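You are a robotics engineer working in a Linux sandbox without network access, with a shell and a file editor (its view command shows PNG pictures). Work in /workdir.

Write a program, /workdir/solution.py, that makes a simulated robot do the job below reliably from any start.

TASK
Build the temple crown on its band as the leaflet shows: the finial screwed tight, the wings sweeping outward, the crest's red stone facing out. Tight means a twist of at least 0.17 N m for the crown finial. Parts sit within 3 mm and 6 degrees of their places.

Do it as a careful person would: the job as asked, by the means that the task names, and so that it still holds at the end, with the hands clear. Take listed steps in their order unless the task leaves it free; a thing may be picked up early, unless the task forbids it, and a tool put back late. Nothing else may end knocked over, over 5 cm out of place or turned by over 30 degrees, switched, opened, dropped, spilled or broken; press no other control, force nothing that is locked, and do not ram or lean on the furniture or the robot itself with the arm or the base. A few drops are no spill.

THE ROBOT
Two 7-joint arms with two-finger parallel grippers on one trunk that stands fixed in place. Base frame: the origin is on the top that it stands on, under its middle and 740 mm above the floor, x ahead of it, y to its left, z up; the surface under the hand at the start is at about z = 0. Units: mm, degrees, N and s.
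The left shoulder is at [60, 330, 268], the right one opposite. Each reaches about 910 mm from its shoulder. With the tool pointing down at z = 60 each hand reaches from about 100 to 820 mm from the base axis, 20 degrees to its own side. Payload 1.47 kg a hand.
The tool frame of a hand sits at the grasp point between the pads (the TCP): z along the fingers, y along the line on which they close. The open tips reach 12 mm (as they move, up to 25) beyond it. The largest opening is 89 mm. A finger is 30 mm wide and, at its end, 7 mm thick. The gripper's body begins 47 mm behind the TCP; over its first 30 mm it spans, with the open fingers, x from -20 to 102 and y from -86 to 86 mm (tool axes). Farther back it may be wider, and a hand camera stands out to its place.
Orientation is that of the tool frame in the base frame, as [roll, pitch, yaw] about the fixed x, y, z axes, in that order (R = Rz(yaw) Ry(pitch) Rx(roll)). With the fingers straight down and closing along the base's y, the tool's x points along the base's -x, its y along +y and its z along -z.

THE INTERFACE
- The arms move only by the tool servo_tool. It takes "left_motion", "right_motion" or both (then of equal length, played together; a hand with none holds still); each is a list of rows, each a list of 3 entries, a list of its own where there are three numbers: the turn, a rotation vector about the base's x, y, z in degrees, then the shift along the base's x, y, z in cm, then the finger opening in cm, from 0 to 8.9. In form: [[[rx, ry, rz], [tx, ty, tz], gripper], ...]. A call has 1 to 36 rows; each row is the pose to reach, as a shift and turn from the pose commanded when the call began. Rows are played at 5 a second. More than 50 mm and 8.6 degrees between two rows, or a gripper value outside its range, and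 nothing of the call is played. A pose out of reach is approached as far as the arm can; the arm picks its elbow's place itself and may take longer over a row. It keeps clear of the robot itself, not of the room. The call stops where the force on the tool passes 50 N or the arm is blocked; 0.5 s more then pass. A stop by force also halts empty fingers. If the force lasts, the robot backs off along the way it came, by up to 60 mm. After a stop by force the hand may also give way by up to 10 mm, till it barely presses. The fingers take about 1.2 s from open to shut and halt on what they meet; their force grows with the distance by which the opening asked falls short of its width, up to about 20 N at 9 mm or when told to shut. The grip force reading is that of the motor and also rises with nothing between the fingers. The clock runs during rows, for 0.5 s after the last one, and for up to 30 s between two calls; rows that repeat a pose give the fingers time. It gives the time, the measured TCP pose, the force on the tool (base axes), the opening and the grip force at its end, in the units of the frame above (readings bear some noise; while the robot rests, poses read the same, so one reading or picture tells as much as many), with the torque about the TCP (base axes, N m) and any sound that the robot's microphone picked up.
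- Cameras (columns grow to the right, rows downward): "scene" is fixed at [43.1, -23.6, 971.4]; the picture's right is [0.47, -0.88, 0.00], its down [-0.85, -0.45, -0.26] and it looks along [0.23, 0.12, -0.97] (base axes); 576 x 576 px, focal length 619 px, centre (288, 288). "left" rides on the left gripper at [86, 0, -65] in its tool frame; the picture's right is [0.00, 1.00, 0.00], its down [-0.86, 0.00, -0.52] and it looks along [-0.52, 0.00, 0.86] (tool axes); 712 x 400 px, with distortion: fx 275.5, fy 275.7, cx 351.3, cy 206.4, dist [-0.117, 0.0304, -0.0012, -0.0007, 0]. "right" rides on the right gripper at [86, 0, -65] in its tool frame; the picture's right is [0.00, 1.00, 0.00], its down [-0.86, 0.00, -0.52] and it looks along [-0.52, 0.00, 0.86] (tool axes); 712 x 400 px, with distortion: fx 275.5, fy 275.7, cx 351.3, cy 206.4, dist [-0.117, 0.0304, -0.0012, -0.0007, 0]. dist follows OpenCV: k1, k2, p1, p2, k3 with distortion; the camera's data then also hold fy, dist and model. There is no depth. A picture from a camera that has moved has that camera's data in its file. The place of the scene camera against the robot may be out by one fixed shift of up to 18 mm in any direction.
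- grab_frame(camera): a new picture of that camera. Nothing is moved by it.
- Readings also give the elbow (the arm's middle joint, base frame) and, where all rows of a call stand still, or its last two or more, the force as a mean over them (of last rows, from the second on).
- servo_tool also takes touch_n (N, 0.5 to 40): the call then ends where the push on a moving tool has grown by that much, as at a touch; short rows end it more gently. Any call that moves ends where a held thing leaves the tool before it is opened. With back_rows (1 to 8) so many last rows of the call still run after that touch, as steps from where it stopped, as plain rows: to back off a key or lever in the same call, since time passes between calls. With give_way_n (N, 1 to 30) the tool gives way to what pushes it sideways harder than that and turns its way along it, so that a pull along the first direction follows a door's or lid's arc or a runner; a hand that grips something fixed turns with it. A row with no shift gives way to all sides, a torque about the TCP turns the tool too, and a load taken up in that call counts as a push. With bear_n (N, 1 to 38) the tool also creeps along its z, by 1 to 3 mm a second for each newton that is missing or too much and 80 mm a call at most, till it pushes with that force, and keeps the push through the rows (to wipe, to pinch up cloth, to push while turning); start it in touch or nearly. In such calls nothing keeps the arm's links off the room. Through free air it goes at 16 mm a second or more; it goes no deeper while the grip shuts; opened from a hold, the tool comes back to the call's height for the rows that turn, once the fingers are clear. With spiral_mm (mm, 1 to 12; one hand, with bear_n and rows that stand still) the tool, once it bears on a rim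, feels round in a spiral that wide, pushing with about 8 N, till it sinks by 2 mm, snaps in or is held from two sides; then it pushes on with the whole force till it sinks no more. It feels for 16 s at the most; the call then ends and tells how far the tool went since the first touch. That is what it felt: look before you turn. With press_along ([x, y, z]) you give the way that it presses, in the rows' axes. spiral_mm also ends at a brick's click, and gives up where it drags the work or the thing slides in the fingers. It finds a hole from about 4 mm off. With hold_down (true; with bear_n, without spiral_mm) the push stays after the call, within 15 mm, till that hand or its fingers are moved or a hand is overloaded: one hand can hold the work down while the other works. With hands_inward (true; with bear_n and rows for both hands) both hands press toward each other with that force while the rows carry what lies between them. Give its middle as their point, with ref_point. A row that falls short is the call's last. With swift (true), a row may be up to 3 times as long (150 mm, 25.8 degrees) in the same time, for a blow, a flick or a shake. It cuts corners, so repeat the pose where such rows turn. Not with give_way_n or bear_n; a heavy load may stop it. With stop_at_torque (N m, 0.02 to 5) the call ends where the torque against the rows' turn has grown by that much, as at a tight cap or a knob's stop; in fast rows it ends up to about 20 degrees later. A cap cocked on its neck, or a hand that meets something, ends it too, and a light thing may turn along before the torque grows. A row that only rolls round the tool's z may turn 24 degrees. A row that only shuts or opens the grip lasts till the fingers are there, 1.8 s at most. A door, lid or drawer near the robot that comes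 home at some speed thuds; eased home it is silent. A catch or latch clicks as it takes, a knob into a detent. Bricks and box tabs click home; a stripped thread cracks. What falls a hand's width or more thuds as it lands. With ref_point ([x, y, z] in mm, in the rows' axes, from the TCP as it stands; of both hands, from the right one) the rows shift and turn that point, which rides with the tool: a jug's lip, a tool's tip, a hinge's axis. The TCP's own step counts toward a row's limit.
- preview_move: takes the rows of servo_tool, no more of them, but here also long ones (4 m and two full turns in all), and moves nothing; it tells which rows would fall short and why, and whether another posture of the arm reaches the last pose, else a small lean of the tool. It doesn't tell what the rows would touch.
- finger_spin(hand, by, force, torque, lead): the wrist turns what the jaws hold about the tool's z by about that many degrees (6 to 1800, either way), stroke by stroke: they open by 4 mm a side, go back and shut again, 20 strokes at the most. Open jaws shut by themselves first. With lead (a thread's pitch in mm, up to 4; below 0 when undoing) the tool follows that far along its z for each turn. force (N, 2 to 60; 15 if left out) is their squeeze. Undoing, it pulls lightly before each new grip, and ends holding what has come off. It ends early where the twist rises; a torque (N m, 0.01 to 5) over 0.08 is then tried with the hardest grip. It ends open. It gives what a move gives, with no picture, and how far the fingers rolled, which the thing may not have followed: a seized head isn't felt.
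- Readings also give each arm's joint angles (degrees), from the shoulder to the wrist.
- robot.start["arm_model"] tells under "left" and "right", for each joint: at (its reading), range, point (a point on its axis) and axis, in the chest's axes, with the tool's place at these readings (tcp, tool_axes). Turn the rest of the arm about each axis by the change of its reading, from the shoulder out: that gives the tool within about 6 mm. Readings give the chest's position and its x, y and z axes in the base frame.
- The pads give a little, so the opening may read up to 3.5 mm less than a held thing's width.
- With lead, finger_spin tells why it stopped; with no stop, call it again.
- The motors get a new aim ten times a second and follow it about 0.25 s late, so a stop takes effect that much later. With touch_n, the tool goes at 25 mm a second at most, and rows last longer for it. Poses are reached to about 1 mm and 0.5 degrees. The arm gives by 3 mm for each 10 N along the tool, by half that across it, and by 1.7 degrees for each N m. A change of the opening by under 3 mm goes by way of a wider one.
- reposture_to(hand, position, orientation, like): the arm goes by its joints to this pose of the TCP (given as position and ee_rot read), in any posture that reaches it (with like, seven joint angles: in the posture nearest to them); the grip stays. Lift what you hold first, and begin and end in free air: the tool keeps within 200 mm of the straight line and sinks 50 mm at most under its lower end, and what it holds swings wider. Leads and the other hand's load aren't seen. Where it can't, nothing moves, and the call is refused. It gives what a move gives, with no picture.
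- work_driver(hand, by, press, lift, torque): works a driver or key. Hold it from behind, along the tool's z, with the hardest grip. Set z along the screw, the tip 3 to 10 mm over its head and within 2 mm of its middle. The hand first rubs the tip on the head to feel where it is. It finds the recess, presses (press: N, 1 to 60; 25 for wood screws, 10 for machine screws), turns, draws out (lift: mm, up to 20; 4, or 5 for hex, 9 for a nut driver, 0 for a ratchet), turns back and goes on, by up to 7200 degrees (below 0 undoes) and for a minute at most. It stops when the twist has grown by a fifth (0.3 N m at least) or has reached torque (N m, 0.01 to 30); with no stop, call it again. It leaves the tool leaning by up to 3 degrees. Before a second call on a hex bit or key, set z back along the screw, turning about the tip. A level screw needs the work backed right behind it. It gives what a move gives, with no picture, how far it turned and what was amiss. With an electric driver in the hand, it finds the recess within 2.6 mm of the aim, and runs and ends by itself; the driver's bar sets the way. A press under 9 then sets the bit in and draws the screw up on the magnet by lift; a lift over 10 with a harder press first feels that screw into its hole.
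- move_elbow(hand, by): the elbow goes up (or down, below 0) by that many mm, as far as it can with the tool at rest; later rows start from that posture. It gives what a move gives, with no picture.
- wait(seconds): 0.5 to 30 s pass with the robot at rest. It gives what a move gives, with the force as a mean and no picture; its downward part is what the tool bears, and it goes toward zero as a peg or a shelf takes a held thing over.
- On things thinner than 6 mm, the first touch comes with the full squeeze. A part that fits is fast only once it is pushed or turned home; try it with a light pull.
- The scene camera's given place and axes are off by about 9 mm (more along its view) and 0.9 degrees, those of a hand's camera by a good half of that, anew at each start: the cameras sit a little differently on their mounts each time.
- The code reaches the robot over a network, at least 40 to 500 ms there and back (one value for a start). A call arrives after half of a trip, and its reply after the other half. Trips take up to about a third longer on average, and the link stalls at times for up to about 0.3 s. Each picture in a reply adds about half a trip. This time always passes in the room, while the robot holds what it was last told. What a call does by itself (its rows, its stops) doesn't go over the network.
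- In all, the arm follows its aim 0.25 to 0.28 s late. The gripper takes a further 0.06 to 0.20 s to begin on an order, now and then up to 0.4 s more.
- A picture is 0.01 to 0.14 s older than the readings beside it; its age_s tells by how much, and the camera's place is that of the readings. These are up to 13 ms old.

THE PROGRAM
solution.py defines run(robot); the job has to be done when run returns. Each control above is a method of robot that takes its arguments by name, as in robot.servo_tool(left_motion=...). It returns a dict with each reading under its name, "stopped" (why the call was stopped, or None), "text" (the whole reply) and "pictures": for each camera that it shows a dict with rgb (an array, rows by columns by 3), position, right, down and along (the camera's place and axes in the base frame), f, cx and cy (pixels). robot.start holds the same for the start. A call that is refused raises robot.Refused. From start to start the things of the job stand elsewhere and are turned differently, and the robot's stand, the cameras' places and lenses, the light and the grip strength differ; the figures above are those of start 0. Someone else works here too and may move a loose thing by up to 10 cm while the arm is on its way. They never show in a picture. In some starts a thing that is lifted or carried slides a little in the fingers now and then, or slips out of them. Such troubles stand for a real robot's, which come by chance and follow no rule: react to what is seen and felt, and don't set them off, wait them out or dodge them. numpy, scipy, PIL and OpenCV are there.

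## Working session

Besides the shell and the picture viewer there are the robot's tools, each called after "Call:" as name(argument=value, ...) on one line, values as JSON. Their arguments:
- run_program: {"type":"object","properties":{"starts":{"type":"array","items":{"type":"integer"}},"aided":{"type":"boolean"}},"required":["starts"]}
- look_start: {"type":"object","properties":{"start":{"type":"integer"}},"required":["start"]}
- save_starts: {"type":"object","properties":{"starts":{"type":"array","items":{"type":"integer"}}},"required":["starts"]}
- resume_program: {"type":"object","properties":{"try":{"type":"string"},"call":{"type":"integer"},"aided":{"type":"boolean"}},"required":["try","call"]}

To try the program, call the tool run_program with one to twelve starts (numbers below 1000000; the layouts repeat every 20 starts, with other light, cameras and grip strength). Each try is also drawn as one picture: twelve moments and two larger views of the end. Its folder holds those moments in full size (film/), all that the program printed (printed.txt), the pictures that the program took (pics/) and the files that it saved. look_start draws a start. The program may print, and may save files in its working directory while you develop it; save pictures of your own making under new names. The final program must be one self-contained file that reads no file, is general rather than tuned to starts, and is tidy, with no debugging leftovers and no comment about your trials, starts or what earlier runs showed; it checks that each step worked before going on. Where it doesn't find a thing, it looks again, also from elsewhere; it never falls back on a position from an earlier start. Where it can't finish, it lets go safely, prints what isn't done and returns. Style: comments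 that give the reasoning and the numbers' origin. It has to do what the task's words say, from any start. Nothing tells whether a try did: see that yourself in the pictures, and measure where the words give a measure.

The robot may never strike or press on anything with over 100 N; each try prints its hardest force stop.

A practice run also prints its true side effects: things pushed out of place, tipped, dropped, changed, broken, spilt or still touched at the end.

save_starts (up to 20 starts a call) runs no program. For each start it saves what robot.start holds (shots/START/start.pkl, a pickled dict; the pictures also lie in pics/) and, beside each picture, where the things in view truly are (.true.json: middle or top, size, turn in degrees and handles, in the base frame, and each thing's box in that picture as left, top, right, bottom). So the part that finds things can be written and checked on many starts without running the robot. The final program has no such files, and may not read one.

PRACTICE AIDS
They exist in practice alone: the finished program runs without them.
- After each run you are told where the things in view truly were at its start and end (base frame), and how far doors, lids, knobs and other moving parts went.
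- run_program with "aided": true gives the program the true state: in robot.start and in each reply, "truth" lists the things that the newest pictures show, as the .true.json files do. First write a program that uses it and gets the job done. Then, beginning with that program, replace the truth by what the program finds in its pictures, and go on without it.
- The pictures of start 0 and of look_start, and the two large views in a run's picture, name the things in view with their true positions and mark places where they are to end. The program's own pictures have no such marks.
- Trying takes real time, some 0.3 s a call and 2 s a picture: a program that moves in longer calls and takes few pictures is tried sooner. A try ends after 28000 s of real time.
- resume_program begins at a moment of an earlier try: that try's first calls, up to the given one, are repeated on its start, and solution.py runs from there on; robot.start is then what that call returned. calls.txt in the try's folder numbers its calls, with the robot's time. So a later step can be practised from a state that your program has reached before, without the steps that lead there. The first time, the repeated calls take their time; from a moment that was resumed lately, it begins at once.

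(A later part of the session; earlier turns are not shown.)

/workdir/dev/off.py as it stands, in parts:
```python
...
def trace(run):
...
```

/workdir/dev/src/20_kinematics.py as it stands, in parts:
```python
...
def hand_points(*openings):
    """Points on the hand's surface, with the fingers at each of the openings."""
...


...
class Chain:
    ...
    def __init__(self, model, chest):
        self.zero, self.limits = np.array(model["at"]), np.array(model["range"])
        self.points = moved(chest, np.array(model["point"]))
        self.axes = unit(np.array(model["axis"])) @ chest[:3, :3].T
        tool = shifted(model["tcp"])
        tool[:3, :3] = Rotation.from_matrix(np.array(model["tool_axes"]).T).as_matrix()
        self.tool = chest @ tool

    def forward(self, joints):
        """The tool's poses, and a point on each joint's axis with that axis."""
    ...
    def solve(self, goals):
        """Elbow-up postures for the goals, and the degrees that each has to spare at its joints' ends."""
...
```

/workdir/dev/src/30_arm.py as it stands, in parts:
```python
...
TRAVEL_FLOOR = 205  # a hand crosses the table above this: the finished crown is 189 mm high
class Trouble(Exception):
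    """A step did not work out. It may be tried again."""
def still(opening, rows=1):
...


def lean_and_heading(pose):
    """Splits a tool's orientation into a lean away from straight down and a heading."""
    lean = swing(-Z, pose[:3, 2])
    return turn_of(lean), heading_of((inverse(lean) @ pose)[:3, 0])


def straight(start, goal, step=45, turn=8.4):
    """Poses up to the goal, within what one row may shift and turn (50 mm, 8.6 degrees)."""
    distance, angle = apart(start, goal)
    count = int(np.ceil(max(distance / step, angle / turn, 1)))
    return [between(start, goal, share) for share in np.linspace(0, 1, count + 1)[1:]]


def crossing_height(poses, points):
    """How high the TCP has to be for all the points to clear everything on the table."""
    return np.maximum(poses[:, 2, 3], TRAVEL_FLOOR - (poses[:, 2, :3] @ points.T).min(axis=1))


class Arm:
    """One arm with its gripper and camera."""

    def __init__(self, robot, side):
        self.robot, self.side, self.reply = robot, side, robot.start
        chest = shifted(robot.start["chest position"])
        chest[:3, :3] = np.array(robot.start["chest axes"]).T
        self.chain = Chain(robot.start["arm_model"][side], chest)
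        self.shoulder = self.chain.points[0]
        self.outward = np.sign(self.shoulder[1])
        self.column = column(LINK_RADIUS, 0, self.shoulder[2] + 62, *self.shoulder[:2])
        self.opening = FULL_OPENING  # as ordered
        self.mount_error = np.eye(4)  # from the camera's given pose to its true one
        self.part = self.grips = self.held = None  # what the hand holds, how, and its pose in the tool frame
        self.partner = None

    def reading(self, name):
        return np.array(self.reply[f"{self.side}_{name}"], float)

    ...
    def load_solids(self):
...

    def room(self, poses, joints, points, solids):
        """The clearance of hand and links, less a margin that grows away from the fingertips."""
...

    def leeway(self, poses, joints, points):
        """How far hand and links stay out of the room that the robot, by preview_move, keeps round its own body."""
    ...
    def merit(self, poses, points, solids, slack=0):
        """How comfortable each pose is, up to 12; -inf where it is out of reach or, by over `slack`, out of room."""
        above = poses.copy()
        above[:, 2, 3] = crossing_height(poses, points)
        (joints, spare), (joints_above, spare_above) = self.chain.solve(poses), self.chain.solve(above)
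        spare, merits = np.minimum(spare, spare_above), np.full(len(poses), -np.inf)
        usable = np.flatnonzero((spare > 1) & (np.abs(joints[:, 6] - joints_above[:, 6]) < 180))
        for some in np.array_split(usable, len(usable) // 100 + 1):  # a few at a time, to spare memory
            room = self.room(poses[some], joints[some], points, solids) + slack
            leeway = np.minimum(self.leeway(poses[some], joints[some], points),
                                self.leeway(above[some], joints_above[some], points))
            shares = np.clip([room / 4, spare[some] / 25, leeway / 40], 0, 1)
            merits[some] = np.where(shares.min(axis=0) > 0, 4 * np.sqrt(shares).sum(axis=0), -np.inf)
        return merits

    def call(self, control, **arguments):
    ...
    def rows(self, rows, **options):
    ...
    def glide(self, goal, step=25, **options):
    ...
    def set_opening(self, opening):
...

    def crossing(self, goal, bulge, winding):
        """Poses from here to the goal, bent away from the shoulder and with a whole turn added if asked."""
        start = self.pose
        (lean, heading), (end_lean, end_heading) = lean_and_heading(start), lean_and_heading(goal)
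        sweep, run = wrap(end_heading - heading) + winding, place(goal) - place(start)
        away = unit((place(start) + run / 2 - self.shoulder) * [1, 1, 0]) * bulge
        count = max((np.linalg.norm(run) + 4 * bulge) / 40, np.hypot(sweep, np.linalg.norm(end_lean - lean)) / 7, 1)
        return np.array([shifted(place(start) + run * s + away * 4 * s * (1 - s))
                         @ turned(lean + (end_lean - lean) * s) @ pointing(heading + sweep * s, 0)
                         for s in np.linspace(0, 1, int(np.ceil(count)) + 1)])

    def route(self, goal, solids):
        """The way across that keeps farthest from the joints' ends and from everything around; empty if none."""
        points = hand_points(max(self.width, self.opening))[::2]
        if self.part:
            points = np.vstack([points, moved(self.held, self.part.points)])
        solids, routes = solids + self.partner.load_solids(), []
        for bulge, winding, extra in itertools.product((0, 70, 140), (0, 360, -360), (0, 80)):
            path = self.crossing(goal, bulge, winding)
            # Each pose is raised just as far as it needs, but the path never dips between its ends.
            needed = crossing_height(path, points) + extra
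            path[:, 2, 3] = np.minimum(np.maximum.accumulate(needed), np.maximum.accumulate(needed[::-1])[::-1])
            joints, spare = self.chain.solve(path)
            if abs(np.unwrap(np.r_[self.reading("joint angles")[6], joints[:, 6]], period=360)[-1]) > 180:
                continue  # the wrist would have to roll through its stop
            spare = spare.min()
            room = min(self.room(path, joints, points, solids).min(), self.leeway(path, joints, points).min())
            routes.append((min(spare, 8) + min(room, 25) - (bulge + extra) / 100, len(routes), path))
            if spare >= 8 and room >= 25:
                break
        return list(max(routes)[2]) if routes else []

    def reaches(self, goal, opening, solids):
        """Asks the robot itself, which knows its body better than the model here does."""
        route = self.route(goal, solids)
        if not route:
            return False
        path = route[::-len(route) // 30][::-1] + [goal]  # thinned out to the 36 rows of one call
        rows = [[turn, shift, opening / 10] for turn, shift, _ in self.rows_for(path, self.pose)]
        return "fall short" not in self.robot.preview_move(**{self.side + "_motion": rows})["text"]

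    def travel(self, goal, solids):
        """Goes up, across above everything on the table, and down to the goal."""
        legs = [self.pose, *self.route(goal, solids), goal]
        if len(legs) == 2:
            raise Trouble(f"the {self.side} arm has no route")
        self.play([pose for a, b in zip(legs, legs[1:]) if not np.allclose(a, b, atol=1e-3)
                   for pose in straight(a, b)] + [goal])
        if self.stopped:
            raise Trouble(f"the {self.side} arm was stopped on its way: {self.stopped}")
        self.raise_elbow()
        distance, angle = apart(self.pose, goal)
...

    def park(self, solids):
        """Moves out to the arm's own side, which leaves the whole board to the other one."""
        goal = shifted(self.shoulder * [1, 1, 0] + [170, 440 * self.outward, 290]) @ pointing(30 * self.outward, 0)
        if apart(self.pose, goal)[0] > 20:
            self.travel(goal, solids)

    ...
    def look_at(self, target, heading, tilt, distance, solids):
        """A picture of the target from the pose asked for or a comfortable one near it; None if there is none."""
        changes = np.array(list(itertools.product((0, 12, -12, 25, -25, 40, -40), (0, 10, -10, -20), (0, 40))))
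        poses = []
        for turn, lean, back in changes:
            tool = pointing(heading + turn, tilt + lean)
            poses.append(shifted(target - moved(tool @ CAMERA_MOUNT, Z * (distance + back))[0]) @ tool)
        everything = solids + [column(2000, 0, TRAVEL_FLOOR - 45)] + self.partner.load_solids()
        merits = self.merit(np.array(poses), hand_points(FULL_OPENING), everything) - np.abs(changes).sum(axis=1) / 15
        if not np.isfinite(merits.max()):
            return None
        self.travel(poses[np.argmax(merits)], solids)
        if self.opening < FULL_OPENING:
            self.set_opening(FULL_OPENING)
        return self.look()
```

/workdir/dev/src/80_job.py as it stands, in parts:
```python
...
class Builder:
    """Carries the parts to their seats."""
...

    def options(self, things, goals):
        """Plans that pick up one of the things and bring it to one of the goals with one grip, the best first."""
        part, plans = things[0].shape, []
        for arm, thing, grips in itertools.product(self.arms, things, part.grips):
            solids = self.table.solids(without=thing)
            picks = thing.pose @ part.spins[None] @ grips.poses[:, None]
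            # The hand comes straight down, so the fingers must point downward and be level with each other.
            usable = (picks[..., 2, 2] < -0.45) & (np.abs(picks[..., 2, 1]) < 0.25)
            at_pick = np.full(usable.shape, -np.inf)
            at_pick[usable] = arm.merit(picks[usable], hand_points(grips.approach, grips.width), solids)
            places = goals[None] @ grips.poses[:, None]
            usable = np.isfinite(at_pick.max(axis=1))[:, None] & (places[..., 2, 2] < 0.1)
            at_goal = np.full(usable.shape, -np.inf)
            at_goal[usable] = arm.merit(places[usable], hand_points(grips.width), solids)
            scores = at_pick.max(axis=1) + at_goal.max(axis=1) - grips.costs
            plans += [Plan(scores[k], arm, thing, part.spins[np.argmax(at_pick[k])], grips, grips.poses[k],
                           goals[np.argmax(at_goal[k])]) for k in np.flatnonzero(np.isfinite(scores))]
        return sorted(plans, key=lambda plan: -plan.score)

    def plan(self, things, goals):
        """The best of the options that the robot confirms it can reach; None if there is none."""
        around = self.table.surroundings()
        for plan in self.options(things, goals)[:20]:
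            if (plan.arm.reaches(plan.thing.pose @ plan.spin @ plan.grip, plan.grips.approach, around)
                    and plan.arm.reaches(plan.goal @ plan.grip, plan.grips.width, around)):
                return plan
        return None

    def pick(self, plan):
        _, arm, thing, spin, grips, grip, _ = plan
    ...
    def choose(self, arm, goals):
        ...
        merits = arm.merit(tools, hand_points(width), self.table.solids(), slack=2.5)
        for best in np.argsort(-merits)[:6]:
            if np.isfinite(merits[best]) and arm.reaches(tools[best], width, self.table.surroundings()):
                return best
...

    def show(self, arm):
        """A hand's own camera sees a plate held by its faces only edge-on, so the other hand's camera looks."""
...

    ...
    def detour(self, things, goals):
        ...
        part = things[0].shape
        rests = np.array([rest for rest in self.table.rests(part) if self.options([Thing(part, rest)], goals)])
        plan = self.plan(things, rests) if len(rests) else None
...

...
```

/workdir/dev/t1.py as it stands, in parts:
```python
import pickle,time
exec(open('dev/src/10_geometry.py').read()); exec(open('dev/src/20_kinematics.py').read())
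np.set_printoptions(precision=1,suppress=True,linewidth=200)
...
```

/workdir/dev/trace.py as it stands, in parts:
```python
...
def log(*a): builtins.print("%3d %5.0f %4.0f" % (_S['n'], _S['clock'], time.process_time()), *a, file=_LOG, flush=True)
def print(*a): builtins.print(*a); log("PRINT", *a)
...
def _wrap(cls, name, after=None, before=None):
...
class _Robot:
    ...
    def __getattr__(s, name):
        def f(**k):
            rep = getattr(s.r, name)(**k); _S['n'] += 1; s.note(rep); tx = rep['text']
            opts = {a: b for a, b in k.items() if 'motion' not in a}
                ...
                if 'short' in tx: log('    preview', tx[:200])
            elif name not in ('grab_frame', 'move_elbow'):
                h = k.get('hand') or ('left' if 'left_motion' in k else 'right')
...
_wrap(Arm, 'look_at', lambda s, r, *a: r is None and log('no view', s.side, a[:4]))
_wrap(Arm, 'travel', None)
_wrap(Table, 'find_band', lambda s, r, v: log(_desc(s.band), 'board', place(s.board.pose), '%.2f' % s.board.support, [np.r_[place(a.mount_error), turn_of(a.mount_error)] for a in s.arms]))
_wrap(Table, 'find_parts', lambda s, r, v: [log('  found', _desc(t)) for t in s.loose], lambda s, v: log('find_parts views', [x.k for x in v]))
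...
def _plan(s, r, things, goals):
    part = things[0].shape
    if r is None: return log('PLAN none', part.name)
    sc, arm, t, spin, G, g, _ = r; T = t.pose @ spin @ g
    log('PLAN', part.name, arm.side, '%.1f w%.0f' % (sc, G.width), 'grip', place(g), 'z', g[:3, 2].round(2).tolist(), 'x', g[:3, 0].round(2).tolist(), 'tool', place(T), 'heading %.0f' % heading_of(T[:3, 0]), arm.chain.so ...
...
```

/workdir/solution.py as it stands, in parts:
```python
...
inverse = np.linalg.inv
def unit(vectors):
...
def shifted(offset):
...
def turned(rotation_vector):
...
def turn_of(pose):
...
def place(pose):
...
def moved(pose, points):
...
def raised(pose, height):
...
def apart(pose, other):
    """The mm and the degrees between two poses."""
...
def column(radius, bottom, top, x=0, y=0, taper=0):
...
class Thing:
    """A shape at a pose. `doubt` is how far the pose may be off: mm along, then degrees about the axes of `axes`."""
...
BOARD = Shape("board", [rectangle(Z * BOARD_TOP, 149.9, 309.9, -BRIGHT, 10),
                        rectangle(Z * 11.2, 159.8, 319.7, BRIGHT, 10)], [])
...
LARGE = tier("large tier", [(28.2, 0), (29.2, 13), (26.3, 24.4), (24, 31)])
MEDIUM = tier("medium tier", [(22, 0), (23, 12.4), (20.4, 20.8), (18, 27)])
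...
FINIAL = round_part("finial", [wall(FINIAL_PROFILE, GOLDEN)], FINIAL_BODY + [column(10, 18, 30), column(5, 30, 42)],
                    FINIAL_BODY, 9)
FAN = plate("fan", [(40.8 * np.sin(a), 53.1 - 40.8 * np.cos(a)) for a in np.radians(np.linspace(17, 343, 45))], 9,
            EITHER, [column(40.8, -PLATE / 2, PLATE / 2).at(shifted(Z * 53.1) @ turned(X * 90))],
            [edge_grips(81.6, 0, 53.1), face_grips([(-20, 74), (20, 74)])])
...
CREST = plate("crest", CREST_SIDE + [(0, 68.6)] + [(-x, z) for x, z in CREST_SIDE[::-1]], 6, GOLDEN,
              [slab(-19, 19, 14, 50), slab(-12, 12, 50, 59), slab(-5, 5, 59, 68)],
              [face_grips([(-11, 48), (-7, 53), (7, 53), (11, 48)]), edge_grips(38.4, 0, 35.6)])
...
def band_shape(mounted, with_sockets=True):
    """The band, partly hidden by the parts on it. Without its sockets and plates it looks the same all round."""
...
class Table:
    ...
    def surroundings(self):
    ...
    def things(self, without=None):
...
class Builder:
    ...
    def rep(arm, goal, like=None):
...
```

View /workdir/view/a.png

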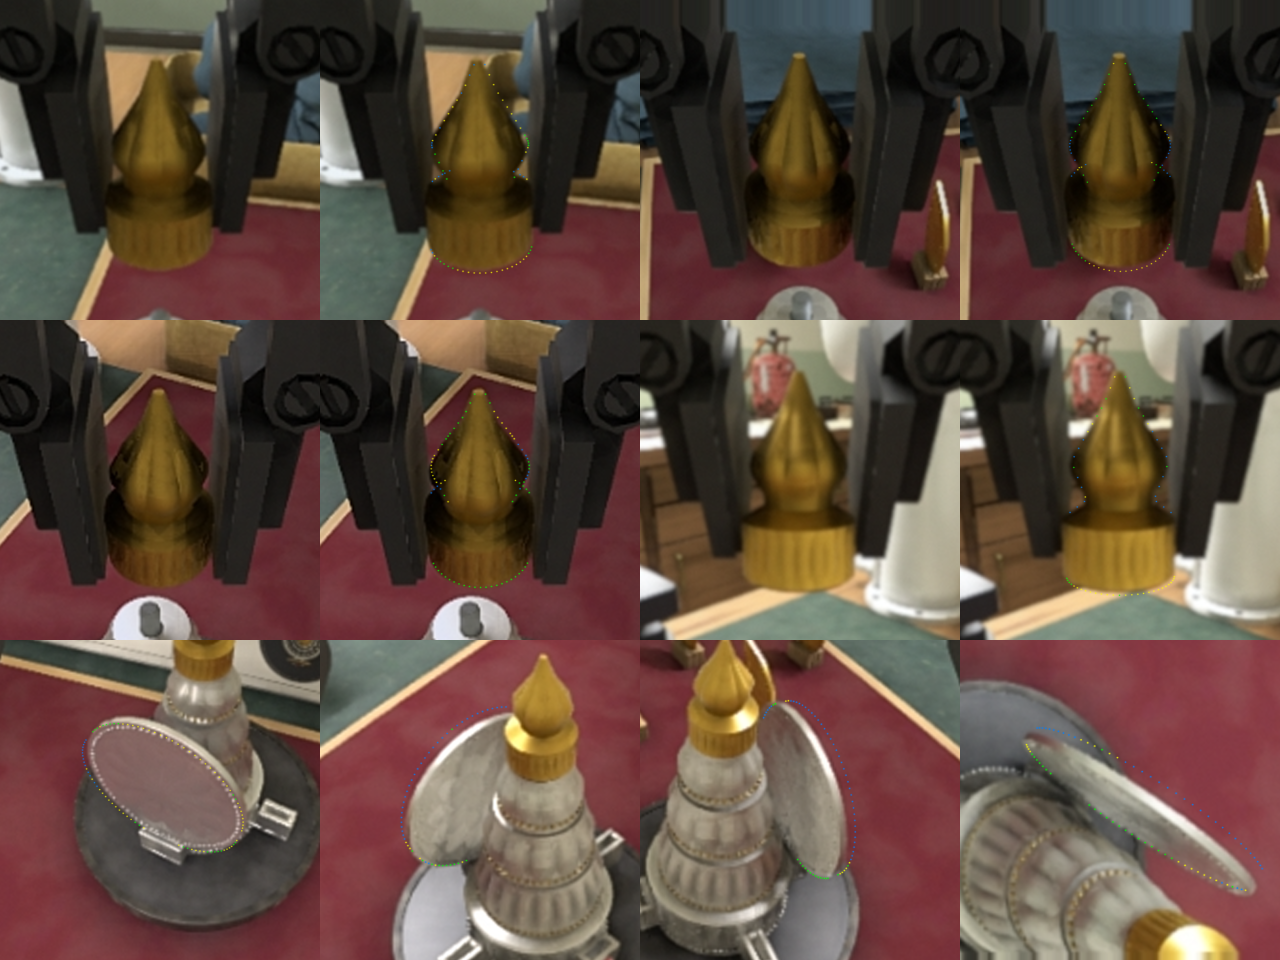

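```bash
cd /workdir; cp -r dev/src dev/src_v1; python3 - <<'E'
import re
def sub(f,a,b):
    s=open(f).read(); assert s.count(a)==1,(f,a,s.count(a)); open(f,'w').write(s.replace(a,b))
def cut(f,a,b,new=''):
    s=open(f).read(); i=s.index(a); j=s.index(b,i); open(f,'w').write(s[:i]+new+s[j:])
A='dev/src/30_arm.py'
cut(A,'def lean_and_heading','def straight')
cut(A,'def crossing_height','class Arm','''def overhead(poses, points):
    """The poses, raised until the points, and a part hanging 50 mm under them, clear everything on the table."""
    poses = poses.copy()
    poses[:, 2, 3] = np.maximum(poses[:, 2, 3], TRAVEL_FLOOR + 50 - (poses[:, 2, :3] @ points.T).min(axis=1))
    return poses


''')
sub(A,'''        above = poses.copy()
        above[:, 2, 3] = crossing_height(poses, points)
''','''        above = overhead(poses, points)
''')
sub(A,'''        usable = np.flatnonzero((spare > 1)''','''        for missed in self.missed:
            spare[(np.linalg.norm(place(poses) - place(missed), axis=1) < 40)
                  & (np.linalg.norm(turn_of(poses @ inverse(missed)), axis=1) < 25)] = 0
        usable = np.flatnonzero((spare > 1)''')
sub(A,'''        self.partner = None
''','''        self.partner = None
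        self.missed = []  # poses that turned out to be out of reach
''')
cut(A,'    def crossing(self','    def park(','''    def route(self, goal, solids):
        """Poses with their postures that lead to the goal by steady turns of the joints, clear of everything."""
        points = hand_points(max(self.width, self.opening))[::2]
        if self.part:
            points = np.vstack([points, moved(self.held, self.part.points)])
        solids = solids + self.partner.load_solids() + [column(2000, 0, TRAVEL_FLOOR - 25)]
        start, end = self.reading("joint angles"), self.chain.solve(goal[None])[0][0]
        middle = self.chain.forward((start + end)[None] / 2)[0][0]
        outward = unit((place(middle) - self.shoulder) * [1, 1, 0])
        detours = np.array([shifted(Z * up + outward * out) @ middle
                            for up in (0, 50, 110, 180) for out in (0, 70, -70, 140, -140)])
        routes = [[(goal, end)]] + [[(pose, joints), (goal, end)]
                                    for pose, joints, spare in zip(detours, *self.chain.solve(detours)) if spare > 3]
        rooms = []
        for route in routes:
            postures = [start] + [joints for _, joints in route]
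            joints = np.vstack([np.linspace(a, b, 20) for a, b in zip(postures, postures[1:])])[1:-1]
            poses = self.chain.forward(joints)[0]
            rooms.append(min(self.room(poses, joints, points, solids).min(), self.leeway(poses, joints, points).min()))
            if rooms[-1] > 10:
                break
        return routes[np.argmax(rooms)] if max(rooms) > -5 else []

    def travel(self, goal, solids):
        """Goes up, across above everything on the table, and down to the goal.

        Crossing by rows would let the elbow drift, so the arm crosses by its joints, into the posture planned for.
        """
        up, over = overhead(np.array([self.pose, goal]), hand_points(self.width))
        if apart(self.pose, up)[0] > 10:
            self.glide(up, 45)
            self.check_unstopped()
        route = self.route(over, solids)
        for pose, joints in route:
            angles = Rotation.from_matrix(pose[:3, :3]).as_euler("xyz", degrees=True)
            try:
                self.call("reposture_to", hand=self.side, position=place(pose).tolist(), orientation=angles.tolist(),
                          like=joints.tolist())
            except Trouble:
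                break
            self.check_unstopped()
        if apart(self.pose, over)[0] < 10 < apart(self.pose, goal)[0]:
            self.glide(goal, 45)
            self.check_unstopped()
        distance, angle = apart(self.pose, goal)
        if distance > 12 or angle > 4:
            self.missed.append(goal)
            raise Trouble(f"the {self.side} arm cannot reach its goal")

    def check_unstopped(self):
        if self.stopped:
            raise Trouble(f"the {self.side} arm was stopped on its way: {self.stopped}")

''')
sub('dev/src/20_kinematics.py','''        self.points = moved(chest''','''        self.limits[3, 0] = 42  # with less bend at the elbow, the robot counts the arm as stretched
        self.points = moved(chest''')
J='dev/src/80_job.py'
cut(J,'    def plan(self','    def pick(')
sub(J,'def options(self, things, goals):','def plan(self, things, goals):')
sub(J,'''Plans that pick up one of the things and bring it to one of the goals with one grip, the best first."""''','''The best way to pick up one of the things and bring it to one of the goals with one grip; None if none."""''')
sub(J,"return sorted(plans, key=lambda plan: -plan.score)","return max(plans, key=lambda plan: plan.score, default=None)")
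sub(J,"self.options([Thing","self.plan([Thing")
cut(J,"        for best in np.argsort(-merits)[:6]","    def show(",'''        if not np.isfinite(merits.max()):
            raise Trouble(f"there is no room for the hand as it holds the {arm.part.name}")
        return np.argmax(merits)

''')
E
sed -i "s/elif name not in ('grab_frame', 'move_elbow'):/elif name == 'reposture_to' and not rep['stopped']:\n                d = np.array(rep[k['hand'] + '_joint angles']) - k['like']\n                if np.abs(d[[1, 3, 5]]).max() > 12 or abs(d[6]) > 40: log('    POSTURE', k['hand'], np.array(k['like']).round(), 'got', rep[k['hand'] + '_joint angles'], np.array(k['position']))\n            elif name not in ('grab_frame', 'move_elbow'):/" dev/trace.py
python3 - <<'E'
s=open('/workdir/dev/trace.py').read()
s=s.replace("            rep = getattr(s.r, name)(**k); _S","            try: rep = getattr(s.r, name)(**k)\n            except s.Refused as e: log('    REFUSED', name, str(e)[:200], {a: np.array(b) for a, b in k.items() if 'motion' not in a}); raise\n            _S")
s=s.replace("_wrap(Arm, 'travel', None)","_wrap(Arm, 'travel', None)\n_wrap(Arm, 'route', lambda s, r, goal, solids: len(r) != 1 and log('    route', len(r), s.side, place(s.pose), place(goal), s.reading('joint angles').round(), s.chain.solve(goal[None])[0][0].round()))")
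s=s.replace("    if r is None: return log('PLAN none', part.name)\n","    if traceback.extract_stack(limit=3)[0].name == '<listcomp>' or things[0] not in s.table.loose: return\n    if r is None: return log('PLAN none', part.name)\n")
open('/workdir/dev/trace.py','w').write(s)
E
cat > dev/x3.py <<'E'

def run(robot):
    np.set_printoptions(precision=1, suppress=True, linewidth=200)
    b = Builder(robot); R, L = b.table.arms; tb = b.table
    T = {}
    def note(rep):
        N = {}
        for t in rep.get('truth') or []: N.setdefault(t['name'], []).append(t)
        T.update(N)
    note(robot.start); tb.park(); note(robot.grab_frame(camera='scene'))
    t = T['bedded crown band'][0]; tb.band = Thing(band_shape([]), shifted([*t['centre'][:2], 0]) @ turned(Z * t['yaw'])); tb.board = Thing(BOARD, shifted([*T['red work board'][0]['centre'][:2], 0]))
    NM = {'large crown tier': LARGE, 'medium crown tier': MEDIUM, 'crown finial': FINIAL, 'round crown fan': FAN, 'leaf crest': CREST}
    def tp(n, t): return shifted(t['centre']) @ turned(-Y * t.get('tilt', 0)) @ turned(Z * t['yaw'] * NM[n].flat) @ shifted(-NM[n].middle)
    for n, p in NM.items():
        try:
            note(robot.grab_frame(camera='scene')); t = T[n][0]
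            if t.get('tilt', 0) > 3: continue
            th = Thing(p, tp(n, t)); tb.loose = [th]; plan = b.plan([th], th.pose @ p.spins); arm = plan.arm
            tool = th.pose @ plan.spin @ plan.grip
            arm.travel(raised(tool, 60), tb.surroundings()); arm.set_opening(plan.grips.approach)
            note(robot.grab_frame(camera=arm.side)); th.pose = tp(n, T[n][0]); tool = th.pose @ plan.spin @ plan.grip
            arm.glide(raised(tool, 60)); arm.glide(tool, touch_n=6); arm.set_opening(0); arm.part, arm.grips, arm.held = p, plan.grips, inverse(arm.pose) @ th.pose @ plan.spin
            c0 = None; out = []
            def obs():
                global c0
                arm.rows(still(0, 2)); note(robot.grab_frame(camera=arm.side)); t = T[n][0]
                out.append((moved(inverse(arm.pose), np.array(t['centre']))[0], t.get('tilt', 0), arm.width))
            obs(); here = arm.pose
            try:
                arm.glide(raised(here, 25), 6); arm.check_unstopped(); obs()
                for y in (60, -60): arm.travel(shifted([330, y, 300]) @ turned(turn_of(here)), tb.surroundings()); obs()
                arm.travel(raised(here, 20), tb.surroundings()); obs()
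                arm.glide(here, 5, touch_n=5)
            except Trouble as e:
                tb.park(); note(robot.grab_frame(camera='scene')); print('  ', arm.reply['clock'], e, 'now', T[n][0]['centre'], T[n][0].get('tilt'), 'from', place(th.pose))
            print(n, 'z', plan.grip[:3, 2], ' '.join('%s t%d w%.1f' % (c - out[0][0], t, w) for c, t, w in out))
            arm.part = None; arm.set_opening(plan.grips.approach); arm.glide(raised(arm.pose, 40)); tb.park()
        except Trouble as e: print(n, e)
E
cat dev/src/[1-9]*.py dev/x3.py > solution.py; python3 -c "import ast;ast.parse(open('/workdir/solution.py').read())"
```

```text
(no output)
```

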